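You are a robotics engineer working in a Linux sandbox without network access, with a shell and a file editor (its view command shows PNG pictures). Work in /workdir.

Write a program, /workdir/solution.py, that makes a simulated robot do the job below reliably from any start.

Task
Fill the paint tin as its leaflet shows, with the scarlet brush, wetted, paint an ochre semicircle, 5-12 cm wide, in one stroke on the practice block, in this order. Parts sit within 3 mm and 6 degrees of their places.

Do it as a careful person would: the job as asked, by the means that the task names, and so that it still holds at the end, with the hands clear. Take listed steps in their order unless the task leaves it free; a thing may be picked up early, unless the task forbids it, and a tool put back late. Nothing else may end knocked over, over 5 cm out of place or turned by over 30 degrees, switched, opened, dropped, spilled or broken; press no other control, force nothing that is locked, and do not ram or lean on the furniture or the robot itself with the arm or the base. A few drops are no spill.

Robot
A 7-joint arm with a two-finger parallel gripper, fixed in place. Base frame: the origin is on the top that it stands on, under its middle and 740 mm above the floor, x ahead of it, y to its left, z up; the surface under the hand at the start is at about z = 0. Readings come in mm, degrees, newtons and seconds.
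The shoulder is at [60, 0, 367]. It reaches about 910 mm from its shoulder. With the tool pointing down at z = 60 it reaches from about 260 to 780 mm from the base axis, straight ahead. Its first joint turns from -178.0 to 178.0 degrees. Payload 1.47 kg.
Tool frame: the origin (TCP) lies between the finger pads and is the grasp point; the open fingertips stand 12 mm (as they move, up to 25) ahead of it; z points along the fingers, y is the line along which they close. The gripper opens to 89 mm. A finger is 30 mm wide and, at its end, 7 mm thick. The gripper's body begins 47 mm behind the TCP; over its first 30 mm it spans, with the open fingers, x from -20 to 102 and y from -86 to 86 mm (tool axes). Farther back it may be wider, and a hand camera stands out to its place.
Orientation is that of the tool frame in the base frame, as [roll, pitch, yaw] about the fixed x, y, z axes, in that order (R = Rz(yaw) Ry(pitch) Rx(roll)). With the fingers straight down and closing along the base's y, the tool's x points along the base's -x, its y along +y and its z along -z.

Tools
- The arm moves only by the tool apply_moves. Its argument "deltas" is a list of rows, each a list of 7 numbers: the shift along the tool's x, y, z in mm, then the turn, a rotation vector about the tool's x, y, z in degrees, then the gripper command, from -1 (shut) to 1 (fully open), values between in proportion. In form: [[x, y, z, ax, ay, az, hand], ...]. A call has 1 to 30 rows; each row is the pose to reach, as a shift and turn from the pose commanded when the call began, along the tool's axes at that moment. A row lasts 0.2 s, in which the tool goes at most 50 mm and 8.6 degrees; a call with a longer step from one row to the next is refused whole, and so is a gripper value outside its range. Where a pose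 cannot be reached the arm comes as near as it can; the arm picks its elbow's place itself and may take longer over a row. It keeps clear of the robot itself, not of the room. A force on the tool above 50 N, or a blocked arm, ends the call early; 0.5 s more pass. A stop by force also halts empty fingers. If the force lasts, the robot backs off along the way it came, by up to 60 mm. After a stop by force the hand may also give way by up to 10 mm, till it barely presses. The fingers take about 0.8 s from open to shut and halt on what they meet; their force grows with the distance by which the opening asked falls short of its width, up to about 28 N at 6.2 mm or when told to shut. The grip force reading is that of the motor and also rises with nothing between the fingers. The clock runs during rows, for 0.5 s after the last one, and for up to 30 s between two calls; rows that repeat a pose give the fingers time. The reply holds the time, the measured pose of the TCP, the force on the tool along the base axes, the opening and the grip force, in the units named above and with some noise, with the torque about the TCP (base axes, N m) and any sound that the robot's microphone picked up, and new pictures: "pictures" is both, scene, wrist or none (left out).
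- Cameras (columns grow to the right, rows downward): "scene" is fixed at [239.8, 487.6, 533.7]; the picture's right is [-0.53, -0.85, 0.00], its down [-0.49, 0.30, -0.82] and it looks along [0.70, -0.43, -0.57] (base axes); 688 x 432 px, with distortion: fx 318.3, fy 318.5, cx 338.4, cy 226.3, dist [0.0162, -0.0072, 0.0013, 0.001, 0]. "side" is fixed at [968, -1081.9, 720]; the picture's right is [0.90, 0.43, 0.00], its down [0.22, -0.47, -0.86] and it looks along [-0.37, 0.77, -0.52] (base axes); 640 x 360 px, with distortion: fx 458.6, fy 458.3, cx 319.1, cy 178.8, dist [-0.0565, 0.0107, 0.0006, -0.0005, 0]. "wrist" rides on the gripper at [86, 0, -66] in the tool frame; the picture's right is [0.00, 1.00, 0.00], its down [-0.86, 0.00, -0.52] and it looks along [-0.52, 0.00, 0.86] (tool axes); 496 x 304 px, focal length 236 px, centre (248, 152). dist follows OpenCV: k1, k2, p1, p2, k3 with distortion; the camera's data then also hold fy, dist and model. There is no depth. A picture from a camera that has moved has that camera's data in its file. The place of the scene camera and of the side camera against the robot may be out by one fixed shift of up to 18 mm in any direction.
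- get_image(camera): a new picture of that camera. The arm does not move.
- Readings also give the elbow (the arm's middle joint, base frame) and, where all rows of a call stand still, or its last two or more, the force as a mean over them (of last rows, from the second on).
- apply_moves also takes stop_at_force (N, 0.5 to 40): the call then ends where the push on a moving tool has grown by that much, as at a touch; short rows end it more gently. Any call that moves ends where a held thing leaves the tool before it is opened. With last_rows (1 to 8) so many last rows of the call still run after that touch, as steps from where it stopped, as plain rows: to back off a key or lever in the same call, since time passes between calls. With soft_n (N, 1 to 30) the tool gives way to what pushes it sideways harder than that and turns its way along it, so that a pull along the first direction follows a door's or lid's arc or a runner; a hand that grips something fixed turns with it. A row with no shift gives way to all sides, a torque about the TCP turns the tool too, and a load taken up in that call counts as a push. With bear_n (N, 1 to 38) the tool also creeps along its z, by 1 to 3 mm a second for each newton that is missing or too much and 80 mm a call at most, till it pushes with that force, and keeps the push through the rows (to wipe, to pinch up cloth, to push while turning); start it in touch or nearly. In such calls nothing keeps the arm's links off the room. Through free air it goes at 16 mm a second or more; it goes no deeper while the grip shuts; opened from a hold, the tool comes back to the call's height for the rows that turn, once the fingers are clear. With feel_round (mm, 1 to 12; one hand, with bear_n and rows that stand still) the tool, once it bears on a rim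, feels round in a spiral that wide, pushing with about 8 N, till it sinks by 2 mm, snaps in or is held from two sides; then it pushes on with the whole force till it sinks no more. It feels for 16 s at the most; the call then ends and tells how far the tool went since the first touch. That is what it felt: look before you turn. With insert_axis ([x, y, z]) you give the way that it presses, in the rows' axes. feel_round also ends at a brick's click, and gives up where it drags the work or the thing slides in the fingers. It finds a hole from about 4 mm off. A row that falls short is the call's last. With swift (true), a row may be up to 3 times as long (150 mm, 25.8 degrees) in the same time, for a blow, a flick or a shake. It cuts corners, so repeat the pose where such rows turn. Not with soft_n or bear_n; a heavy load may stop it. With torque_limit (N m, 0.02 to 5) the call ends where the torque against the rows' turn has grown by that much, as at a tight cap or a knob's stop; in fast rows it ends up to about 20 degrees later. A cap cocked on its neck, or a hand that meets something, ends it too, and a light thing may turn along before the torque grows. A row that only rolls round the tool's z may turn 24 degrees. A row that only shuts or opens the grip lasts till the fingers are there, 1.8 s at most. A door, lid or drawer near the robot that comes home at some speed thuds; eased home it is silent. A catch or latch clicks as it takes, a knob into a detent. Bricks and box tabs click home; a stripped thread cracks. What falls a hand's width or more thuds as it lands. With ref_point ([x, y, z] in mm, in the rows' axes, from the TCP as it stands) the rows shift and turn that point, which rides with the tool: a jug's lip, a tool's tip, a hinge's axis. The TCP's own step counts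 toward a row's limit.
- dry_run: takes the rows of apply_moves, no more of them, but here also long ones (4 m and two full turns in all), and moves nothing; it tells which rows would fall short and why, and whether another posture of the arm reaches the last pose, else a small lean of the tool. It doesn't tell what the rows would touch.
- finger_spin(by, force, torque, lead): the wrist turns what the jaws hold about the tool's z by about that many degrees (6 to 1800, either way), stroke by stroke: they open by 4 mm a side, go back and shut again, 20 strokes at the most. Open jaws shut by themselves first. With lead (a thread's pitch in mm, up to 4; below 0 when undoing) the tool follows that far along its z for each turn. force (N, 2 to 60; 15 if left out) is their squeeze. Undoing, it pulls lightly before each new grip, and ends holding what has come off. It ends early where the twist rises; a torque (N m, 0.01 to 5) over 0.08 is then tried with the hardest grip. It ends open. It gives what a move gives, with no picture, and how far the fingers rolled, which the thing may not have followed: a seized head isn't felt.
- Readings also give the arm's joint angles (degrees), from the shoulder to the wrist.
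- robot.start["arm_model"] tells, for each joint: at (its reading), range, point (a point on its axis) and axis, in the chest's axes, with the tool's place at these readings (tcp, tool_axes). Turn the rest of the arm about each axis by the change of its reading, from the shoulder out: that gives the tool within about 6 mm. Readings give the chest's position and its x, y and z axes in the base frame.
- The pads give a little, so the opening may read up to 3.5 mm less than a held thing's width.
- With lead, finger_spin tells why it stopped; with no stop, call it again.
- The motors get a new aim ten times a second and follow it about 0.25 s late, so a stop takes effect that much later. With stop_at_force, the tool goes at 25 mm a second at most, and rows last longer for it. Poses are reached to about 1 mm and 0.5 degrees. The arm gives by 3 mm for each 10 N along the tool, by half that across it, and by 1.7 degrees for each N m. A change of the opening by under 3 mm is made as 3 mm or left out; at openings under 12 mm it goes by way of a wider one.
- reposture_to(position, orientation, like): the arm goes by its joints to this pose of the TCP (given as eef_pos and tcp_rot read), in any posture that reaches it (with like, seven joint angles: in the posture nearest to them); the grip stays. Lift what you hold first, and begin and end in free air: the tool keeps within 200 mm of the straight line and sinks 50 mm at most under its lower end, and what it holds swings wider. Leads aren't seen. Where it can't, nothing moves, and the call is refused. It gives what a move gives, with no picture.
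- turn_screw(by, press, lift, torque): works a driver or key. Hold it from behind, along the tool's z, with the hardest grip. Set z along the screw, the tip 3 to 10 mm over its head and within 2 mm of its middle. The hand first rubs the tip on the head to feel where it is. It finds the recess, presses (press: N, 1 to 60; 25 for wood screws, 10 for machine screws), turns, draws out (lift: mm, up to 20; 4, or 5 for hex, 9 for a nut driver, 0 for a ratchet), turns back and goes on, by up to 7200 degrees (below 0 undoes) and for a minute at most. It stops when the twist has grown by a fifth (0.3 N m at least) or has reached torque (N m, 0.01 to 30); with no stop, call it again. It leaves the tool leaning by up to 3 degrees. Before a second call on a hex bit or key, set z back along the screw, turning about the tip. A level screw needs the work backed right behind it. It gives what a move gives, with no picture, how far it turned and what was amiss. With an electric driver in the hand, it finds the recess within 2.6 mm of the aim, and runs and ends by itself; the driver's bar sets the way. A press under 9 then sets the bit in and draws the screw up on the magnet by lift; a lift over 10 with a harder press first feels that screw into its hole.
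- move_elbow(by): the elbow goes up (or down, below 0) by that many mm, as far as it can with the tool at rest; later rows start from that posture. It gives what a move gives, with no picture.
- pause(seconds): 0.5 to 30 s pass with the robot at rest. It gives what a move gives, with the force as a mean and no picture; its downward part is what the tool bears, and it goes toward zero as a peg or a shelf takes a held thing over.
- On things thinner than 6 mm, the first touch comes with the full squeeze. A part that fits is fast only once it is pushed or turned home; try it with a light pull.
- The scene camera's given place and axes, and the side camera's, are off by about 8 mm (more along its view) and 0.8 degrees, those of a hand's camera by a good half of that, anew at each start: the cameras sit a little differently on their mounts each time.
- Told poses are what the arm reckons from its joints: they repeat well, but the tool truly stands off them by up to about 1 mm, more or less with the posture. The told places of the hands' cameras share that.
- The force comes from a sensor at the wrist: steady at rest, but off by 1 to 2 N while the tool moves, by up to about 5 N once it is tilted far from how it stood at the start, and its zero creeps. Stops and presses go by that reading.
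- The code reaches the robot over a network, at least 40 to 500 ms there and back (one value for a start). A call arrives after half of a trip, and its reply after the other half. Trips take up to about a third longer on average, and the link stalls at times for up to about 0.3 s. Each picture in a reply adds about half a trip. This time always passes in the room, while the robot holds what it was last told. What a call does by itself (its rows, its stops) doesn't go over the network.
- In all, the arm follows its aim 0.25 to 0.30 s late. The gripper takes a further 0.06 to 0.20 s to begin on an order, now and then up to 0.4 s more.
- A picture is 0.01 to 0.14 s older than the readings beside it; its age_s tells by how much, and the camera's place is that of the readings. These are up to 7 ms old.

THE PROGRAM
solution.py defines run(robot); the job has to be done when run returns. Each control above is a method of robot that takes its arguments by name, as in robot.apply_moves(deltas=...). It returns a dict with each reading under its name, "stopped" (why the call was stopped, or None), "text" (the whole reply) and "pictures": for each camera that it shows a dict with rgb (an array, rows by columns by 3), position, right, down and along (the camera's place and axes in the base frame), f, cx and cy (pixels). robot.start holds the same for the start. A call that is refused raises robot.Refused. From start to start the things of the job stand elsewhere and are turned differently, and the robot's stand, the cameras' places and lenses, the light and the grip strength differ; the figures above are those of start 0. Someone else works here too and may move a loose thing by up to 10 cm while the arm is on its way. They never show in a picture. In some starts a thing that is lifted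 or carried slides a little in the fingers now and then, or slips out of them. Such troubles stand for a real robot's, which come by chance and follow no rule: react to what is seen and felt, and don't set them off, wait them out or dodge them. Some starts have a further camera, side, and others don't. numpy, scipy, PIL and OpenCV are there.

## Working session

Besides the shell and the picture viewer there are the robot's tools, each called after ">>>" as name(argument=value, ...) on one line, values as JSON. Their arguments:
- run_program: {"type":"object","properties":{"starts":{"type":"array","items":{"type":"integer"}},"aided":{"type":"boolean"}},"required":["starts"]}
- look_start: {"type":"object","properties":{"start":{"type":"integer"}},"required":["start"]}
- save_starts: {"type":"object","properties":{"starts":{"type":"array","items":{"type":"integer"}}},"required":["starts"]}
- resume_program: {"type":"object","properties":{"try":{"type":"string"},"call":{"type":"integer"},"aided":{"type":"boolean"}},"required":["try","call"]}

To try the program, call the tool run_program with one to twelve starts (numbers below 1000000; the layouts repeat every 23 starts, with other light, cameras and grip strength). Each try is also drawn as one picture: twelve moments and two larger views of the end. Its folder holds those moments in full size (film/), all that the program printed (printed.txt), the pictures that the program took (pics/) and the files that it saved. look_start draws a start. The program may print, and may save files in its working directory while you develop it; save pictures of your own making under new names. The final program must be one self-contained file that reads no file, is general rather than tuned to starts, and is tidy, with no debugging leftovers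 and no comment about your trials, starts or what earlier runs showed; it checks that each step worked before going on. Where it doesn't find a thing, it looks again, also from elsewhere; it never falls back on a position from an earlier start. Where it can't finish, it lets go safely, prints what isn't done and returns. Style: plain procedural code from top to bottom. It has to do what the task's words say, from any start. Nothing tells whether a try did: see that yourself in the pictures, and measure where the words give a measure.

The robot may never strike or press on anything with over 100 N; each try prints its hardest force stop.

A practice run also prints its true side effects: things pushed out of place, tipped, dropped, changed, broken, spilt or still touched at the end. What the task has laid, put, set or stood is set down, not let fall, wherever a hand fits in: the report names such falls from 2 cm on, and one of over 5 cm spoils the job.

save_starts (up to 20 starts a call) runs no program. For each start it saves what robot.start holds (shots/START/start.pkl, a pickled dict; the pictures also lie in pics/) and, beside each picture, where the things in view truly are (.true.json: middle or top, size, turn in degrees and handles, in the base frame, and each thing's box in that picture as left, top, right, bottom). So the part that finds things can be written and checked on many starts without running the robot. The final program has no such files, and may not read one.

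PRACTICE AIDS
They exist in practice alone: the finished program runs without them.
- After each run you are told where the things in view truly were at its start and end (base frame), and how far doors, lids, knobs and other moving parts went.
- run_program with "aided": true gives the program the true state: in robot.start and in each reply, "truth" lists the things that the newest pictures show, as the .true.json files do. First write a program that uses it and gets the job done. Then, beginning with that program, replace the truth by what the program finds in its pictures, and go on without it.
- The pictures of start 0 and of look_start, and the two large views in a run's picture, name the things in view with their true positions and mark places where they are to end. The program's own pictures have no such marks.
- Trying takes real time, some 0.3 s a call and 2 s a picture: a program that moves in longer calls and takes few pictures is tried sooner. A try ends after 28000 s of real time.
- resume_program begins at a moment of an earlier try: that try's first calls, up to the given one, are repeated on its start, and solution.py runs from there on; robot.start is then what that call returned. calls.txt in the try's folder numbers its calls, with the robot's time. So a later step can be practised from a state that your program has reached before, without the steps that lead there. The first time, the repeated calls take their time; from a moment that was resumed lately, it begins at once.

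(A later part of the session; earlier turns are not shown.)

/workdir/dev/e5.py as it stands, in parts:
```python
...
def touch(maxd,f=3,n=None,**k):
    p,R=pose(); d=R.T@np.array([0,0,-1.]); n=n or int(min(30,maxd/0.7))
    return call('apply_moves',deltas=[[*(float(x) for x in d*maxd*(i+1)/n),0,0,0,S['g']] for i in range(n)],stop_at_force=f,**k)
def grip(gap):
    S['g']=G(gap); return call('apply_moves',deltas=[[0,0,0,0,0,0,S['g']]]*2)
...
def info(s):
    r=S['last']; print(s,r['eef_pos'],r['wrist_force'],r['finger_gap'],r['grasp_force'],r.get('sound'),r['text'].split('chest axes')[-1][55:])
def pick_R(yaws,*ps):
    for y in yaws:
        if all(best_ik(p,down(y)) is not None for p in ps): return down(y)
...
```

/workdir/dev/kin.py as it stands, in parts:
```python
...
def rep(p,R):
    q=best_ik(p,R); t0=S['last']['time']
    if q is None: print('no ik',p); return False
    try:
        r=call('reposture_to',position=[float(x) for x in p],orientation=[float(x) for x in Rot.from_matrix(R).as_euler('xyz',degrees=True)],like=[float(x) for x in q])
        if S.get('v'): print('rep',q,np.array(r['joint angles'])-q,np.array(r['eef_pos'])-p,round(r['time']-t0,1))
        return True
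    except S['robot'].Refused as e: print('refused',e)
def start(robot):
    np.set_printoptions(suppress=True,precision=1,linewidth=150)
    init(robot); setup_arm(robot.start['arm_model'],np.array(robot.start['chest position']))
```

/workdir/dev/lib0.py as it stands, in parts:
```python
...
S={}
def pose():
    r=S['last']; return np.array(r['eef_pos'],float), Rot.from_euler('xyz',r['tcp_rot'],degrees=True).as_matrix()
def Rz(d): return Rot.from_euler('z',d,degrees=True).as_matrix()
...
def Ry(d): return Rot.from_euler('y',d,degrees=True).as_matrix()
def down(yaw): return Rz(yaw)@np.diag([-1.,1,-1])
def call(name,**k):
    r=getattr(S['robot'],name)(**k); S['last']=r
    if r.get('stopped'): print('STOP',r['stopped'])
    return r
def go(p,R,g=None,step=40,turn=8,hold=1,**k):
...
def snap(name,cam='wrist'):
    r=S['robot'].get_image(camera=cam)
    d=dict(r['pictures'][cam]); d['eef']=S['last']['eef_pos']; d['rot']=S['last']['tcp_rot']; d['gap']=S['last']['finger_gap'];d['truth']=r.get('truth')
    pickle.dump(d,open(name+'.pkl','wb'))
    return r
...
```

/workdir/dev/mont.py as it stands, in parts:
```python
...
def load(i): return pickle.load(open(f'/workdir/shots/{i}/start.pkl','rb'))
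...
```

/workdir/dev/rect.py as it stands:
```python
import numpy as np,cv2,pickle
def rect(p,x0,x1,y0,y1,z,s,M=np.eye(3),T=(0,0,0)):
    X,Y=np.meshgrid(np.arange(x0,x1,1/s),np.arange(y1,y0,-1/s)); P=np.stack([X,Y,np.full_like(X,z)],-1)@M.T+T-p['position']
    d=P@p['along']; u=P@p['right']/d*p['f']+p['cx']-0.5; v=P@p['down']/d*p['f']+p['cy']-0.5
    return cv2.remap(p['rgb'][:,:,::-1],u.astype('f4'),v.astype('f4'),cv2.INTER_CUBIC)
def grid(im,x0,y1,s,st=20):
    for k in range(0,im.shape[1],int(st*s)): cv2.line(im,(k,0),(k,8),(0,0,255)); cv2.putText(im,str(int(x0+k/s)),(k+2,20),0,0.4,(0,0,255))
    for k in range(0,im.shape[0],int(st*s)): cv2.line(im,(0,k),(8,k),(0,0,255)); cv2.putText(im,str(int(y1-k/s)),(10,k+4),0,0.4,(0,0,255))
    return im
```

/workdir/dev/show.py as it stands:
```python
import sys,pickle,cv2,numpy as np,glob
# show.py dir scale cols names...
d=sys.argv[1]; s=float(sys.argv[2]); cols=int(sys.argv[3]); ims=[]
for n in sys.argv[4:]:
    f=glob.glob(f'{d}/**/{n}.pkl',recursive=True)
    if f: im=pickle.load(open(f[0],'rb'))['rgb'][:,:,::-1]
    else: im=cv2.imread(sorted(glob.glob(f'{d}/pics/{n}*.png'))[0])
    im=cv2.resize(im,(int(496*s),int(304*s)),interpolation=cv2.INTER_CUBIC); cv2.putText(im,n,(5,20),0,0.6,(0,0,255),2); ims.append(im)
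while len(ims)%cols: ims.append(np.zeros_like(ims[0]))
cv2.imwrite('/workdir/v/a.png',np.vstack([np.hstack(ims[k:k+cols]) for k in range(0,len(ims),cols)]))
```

View /workdir/v/a.png

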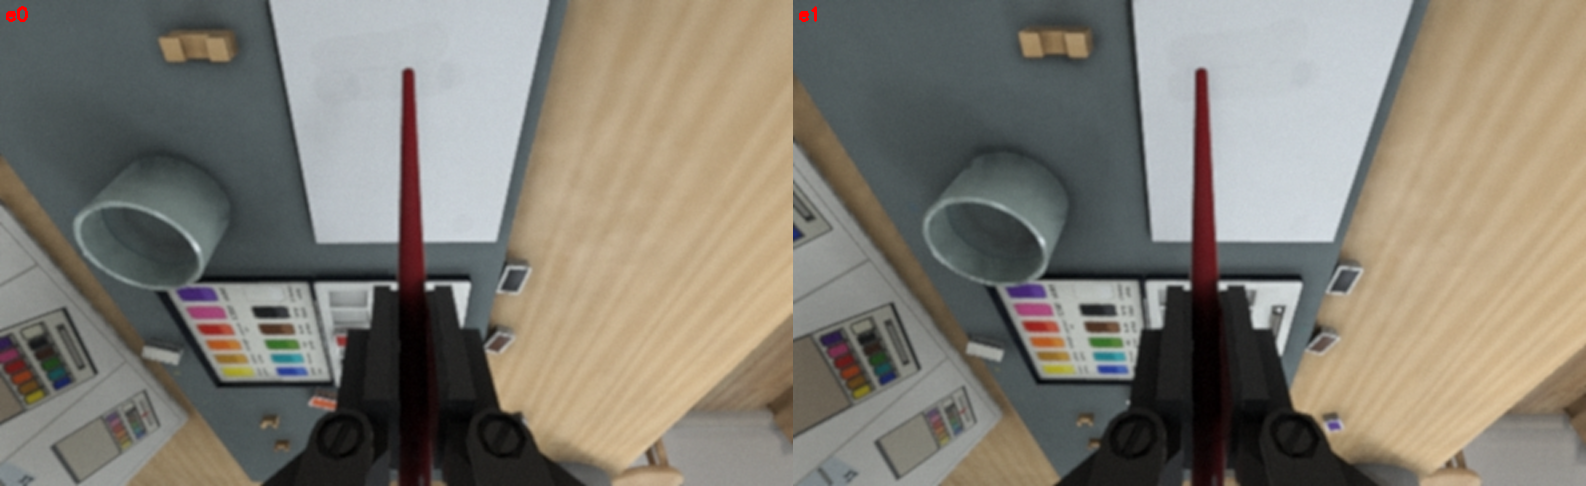

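```bash
cd /workdir
python3 - <<'E'
s=open('dev/e5.py').read()
a=s.index("def run")
open('dev/e7.py','w').write(s[:a]+'''
def rel(ds,**k):
    R=pose()[1]; return call('apply_moves',deltas=[[*(float(v) for v in R.T@np.array(d,float)),0,0,0,S['g']] for d in ds],**k)
def run(robot):
    start(robot)
    tt={t['name']:t for t in robot.start['truth']}
    tin=tt['studio paint tin']; TY=tin['yaw']; W=lambda x,y,z:np.array([*tin['centre'][:2],0])+Rz(TY)@[x,y,z]; D=lambda x,y,z:Rz(TY)@[x,y,z]
    t=tt['sap green whole pan']; c=np.array(t['centre'],float); c[2]=23
    R=pick_R((t['yaw'],t['yaw']+180),c+[0,0,20],c+[0,0,70])
    rep(c+[0,0,90],R); grip(44); go(c+[0,0,40],R); go(c+[0,0,20],R,step=10); grip(0); go(c+[0,0,90],R)
    R=down(TY+180); p=W(-35.7,36,52); rep(p+[0,0,40],R); go(p+[0,0,3],R); touch(12,4); info('down'); grip(36); go(p+[0,0,40],R)
    g=W(284,90,27); R=down(TY+180)@Ry(30)
    rep(g+[0,0,110],R); grip(40); go(g-R@[0,0,60],R); go(g-R@[0,0,20],R,step=10); grip(0); snap('b1'); go(g-R@[0,0,20]+[0,0,60],R); snap('b2')
    p0,R0=pose(); tip=R0.T@(W(175,90,25.5)+[0,0,60]-p0); Rg=R0; pg=p0
    def tipgo(pt,R,**k): go(np.array(pt)-R@tip,R,**k)
    def tz(): p,Q=pose(); return (p+Q@tip)[2]
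    def f(s): r=call('pause',seconds=0.5); print(s,round(tz(),2),r['wrist_force'])
    R=down(TY+180-20)@Ry(80)
    tipgo(W(146,140,130),R); tipgo(W(146,140,80),R); tipgo(W(146,140,26),R,step=10); f('dip'); tipgo(W(146,140,130),R,step=20)
    R=down(TY+180)@Ry(70)
    tipgo(W(-35.7,36,130),R); tipgo(W(-35.7,36,33),R); f('above'); touch(14,1.5,n=30); f('pan'); snap('b3')
    rel([D(0,0,-1.2)]*2); f('pre')
    rel([D(0,6*np.sin(i*np.pi/5),0) for i in range(1,31)]); f('rubbed'); snap('b4')
    tipgo(W(-35.7,36,100),R); tipgo(W(140,-50,100),R)
    for k,dz in enumerate((0.7,1.2,1.7,2.5,4)):
        x=140+k*28
        tipgo(W(x,-50,30),R); tipgo(W(x,-50,23),R); f('above'); touch(12,1.5,n=30); 
        rel([D(0,0,-dz)]+[D(0,3*i,-dz) for i in range(1,29)]); f(f'line{dz}'); rel([D(0,0,10)]*2)
    snap('b5'); tipgo(W(205,0,100),R); go(W(200,-10,170),down(135)@Ry(-10)); snap('e0');  go(W(200,20,170),down(135)@Ry(-10)); snap('e1')
''')
E
cat dev/lib0.py dev/kin.py dev/e7.py > solution.py
```

```text
(no output)
```

>>> run_program(starts=[0], aided=true)

```text
start 0: the program ran to its end; ended at 180 s after 78 calls; force stops 0; side effects: none; picture: runs/010_start0/film.png
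truly, at the start (base frame, mm): studio paint tin middle [501.0, -149.0, 17.0], turned -45.0 degrees; lemon yellow whole pan middle [238.0, 6.0, 18.0], turned -120.0 degrees; yellow ochre whole pan middle [226.0, 84.0, 18.0], turned 141.0 degrees; orange whole pan middle [423.0, 45.0, 18.0], turned -73.0 degrees; cadmium red whole pan middle [348.0, 174.0, 18.0], turned 84.0 degrees; rose whole pan middle [233.0, -52.0, 6.0], turned 75.0 degrees; violet whole pan middle [253.0, -119.0, 6.0], turned -110.0 degrees; cobalt blue whole pan middle [371.0, 127.0, 18.0], turned -123.0 degrees; turquoise whole pan middle [346.0, -29.0, 18.0], turned -84.0 degrees; sap green whole pan middle [408.0, -73.0, 18.0], turned -130.0 degrees; burnt umber whole pan middle [418.0, -207.0, 6.0], turned 23.0 degrees; lamp black whole pan middle [482.0, -267.0, 6.0], turned -143.0 degrees; chinese white whole pan middle [644.0, 14.0, 18.0], turned 107.0 degrees; travel brush tube middle [468.0, 99.0, 24.0], turned -45.0 degrees; scarlet brush middle [759.0, -281.0, 27.0], turned 135.0 degrees; practice block middle [638.0, -302.0, 16.0], turned -45.0 degrees
truly, at the end (base frame, mm): studio paint tin middle [501.0, -149.0, 17.0], turned -45.0 degrees; lemon yellow whole pan middle [238.0, 6.0, 18.0], turned -120.0 degrees; yellow ochre whole pan middle [226.0, 84.0, 18.0], turned 141.0 degrees; orange whole pan middle [423.0, 45.0, 18.0], turned -73.0 degrees; cadmium red whole pan middle [348.0, 174.0, 18.0], turned 84.0 degrees; rose whole pan middle [233.0, -52.0, 6.0], turned 75.0 degrees; violet whole pan middle [253.0, -119.0, 6.0], turned -110.0 degrees; cobalt blue whole pan middle [371.0, 127.0, 18.0], turned -123.0 degrees; turquoise whole pan middle [346.0, -29.0, 18.0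], turned -84.0 degrees; sap green whole pan middle [441.0, -28.0, 18.0], turned -139.0 degrees; burnt umber whole pan middle [418.0, -207.0, 6.0], turned 23.0 degrees; lamp black whole pan middle [482.0, -267.0, 6.0], turned -143.0 degrees; chinese white whole pan middle [644.0, 14.0, 18.0], turned 107.0 degrees; travel brush tube middle [468.0, 99.0, 24.0], turned -45.0 degrees; scarlet brush middle [649.0, -269.0, 156.0], turned 131.0 degrees; practice block middle [638.0, -302.0, 16.0], turned -45.0 degrees
STOP stopped in row 17: the force on the tool changed by as much as was asked; the commanded pose now lies on the row's line, as far along as the tool got
down [500.8, -98.5, 45.4] [0.3, -0.2, 0.4] 0.0 22.5 None topped in row 17: the force on the tool changed by as much as was asked; the commanded pose now lies on the row's line, as far along as the tool got
dip 25.81 [2.7, 0.9, -0.5]
above 33.19 [2.7, 0.7, -0.8]
pan 19.19 [2.3, 1.0, -0.9]
pre 18.09 [2.5, 1.1, -0.6]
rubbed 18.39 [2.5, 0.7, -0.7]
above 23.54 [2.5, 0.9, -0.4]
STOP stopped in row 16: the force on the tool changed by as much as was asked; the commanded pose now lies on the row's line, as far along as the tool got
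line0.7 16.84 [2.5, 0.5, -0.7]
above 23.67 [2.6, 0.8, -0.8]
STOP stopped in row 19: the force on the tool changed by as much as was asked; the commanded pose now lies on the row's line, as far along as the tool got
line1.2 15.47 [2.7, 0.9, -0.3]
above 23.12 [3.0, 1.0, -0.3]
STOP stopped in row 22: the force on the tool changed by as much as was asked; the commanded pose now lies on the row's line, as far along as the tool got
line1.7 13.52 [2.3, 1.0, -0.5]
above 22.33 [2.8, 0.8, -0.5]
STOP stopped in row 27: the force on the tool changed by as much as was asked; the commanded pose now lies on the row's line, as far along as the tool got
line2.5 9.83 [2.6, 0.8, -1.0]
above 23.28 [2.7, 1.1, -0.3]
line4 7.28 [2.5, 1.1, -0.6]
```

```bash
cd /workdir; python3 dev/show.py runs/010_start0 1.6 2 b2 b5; python3 - <<'E'
import sys; sys.path.insert(0,'dev')
from rect import *
from scipy.spatial.transform import Rotation as Rot
ims=[]
for r in ('010_start0','009_start0'):
    v=pickle.load(open(f'runs/{r}/e0.pkl','rb'))
    im=rect(v,110,308,-85,60,20,4,M=Rot.from_euler('z',-45,degrees=True).as_matrix(),T=(501,-149,0)).astype(float)
    m=np.median(im[100:450,100:700],axis=(0,1)); ims.append(grid(np.clip((cv2.GaussianBlur(im,(0,0),2)-m)*10+160,0,255).astype('u1'),110,60,4))
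a=cv2.imread('v/a.png'); b=np.hstack(ims); cv2.imwrite('v/a.png',np.vstack([a[:,:b.shape[1]],b]))
E
```

```text
(no output)
```

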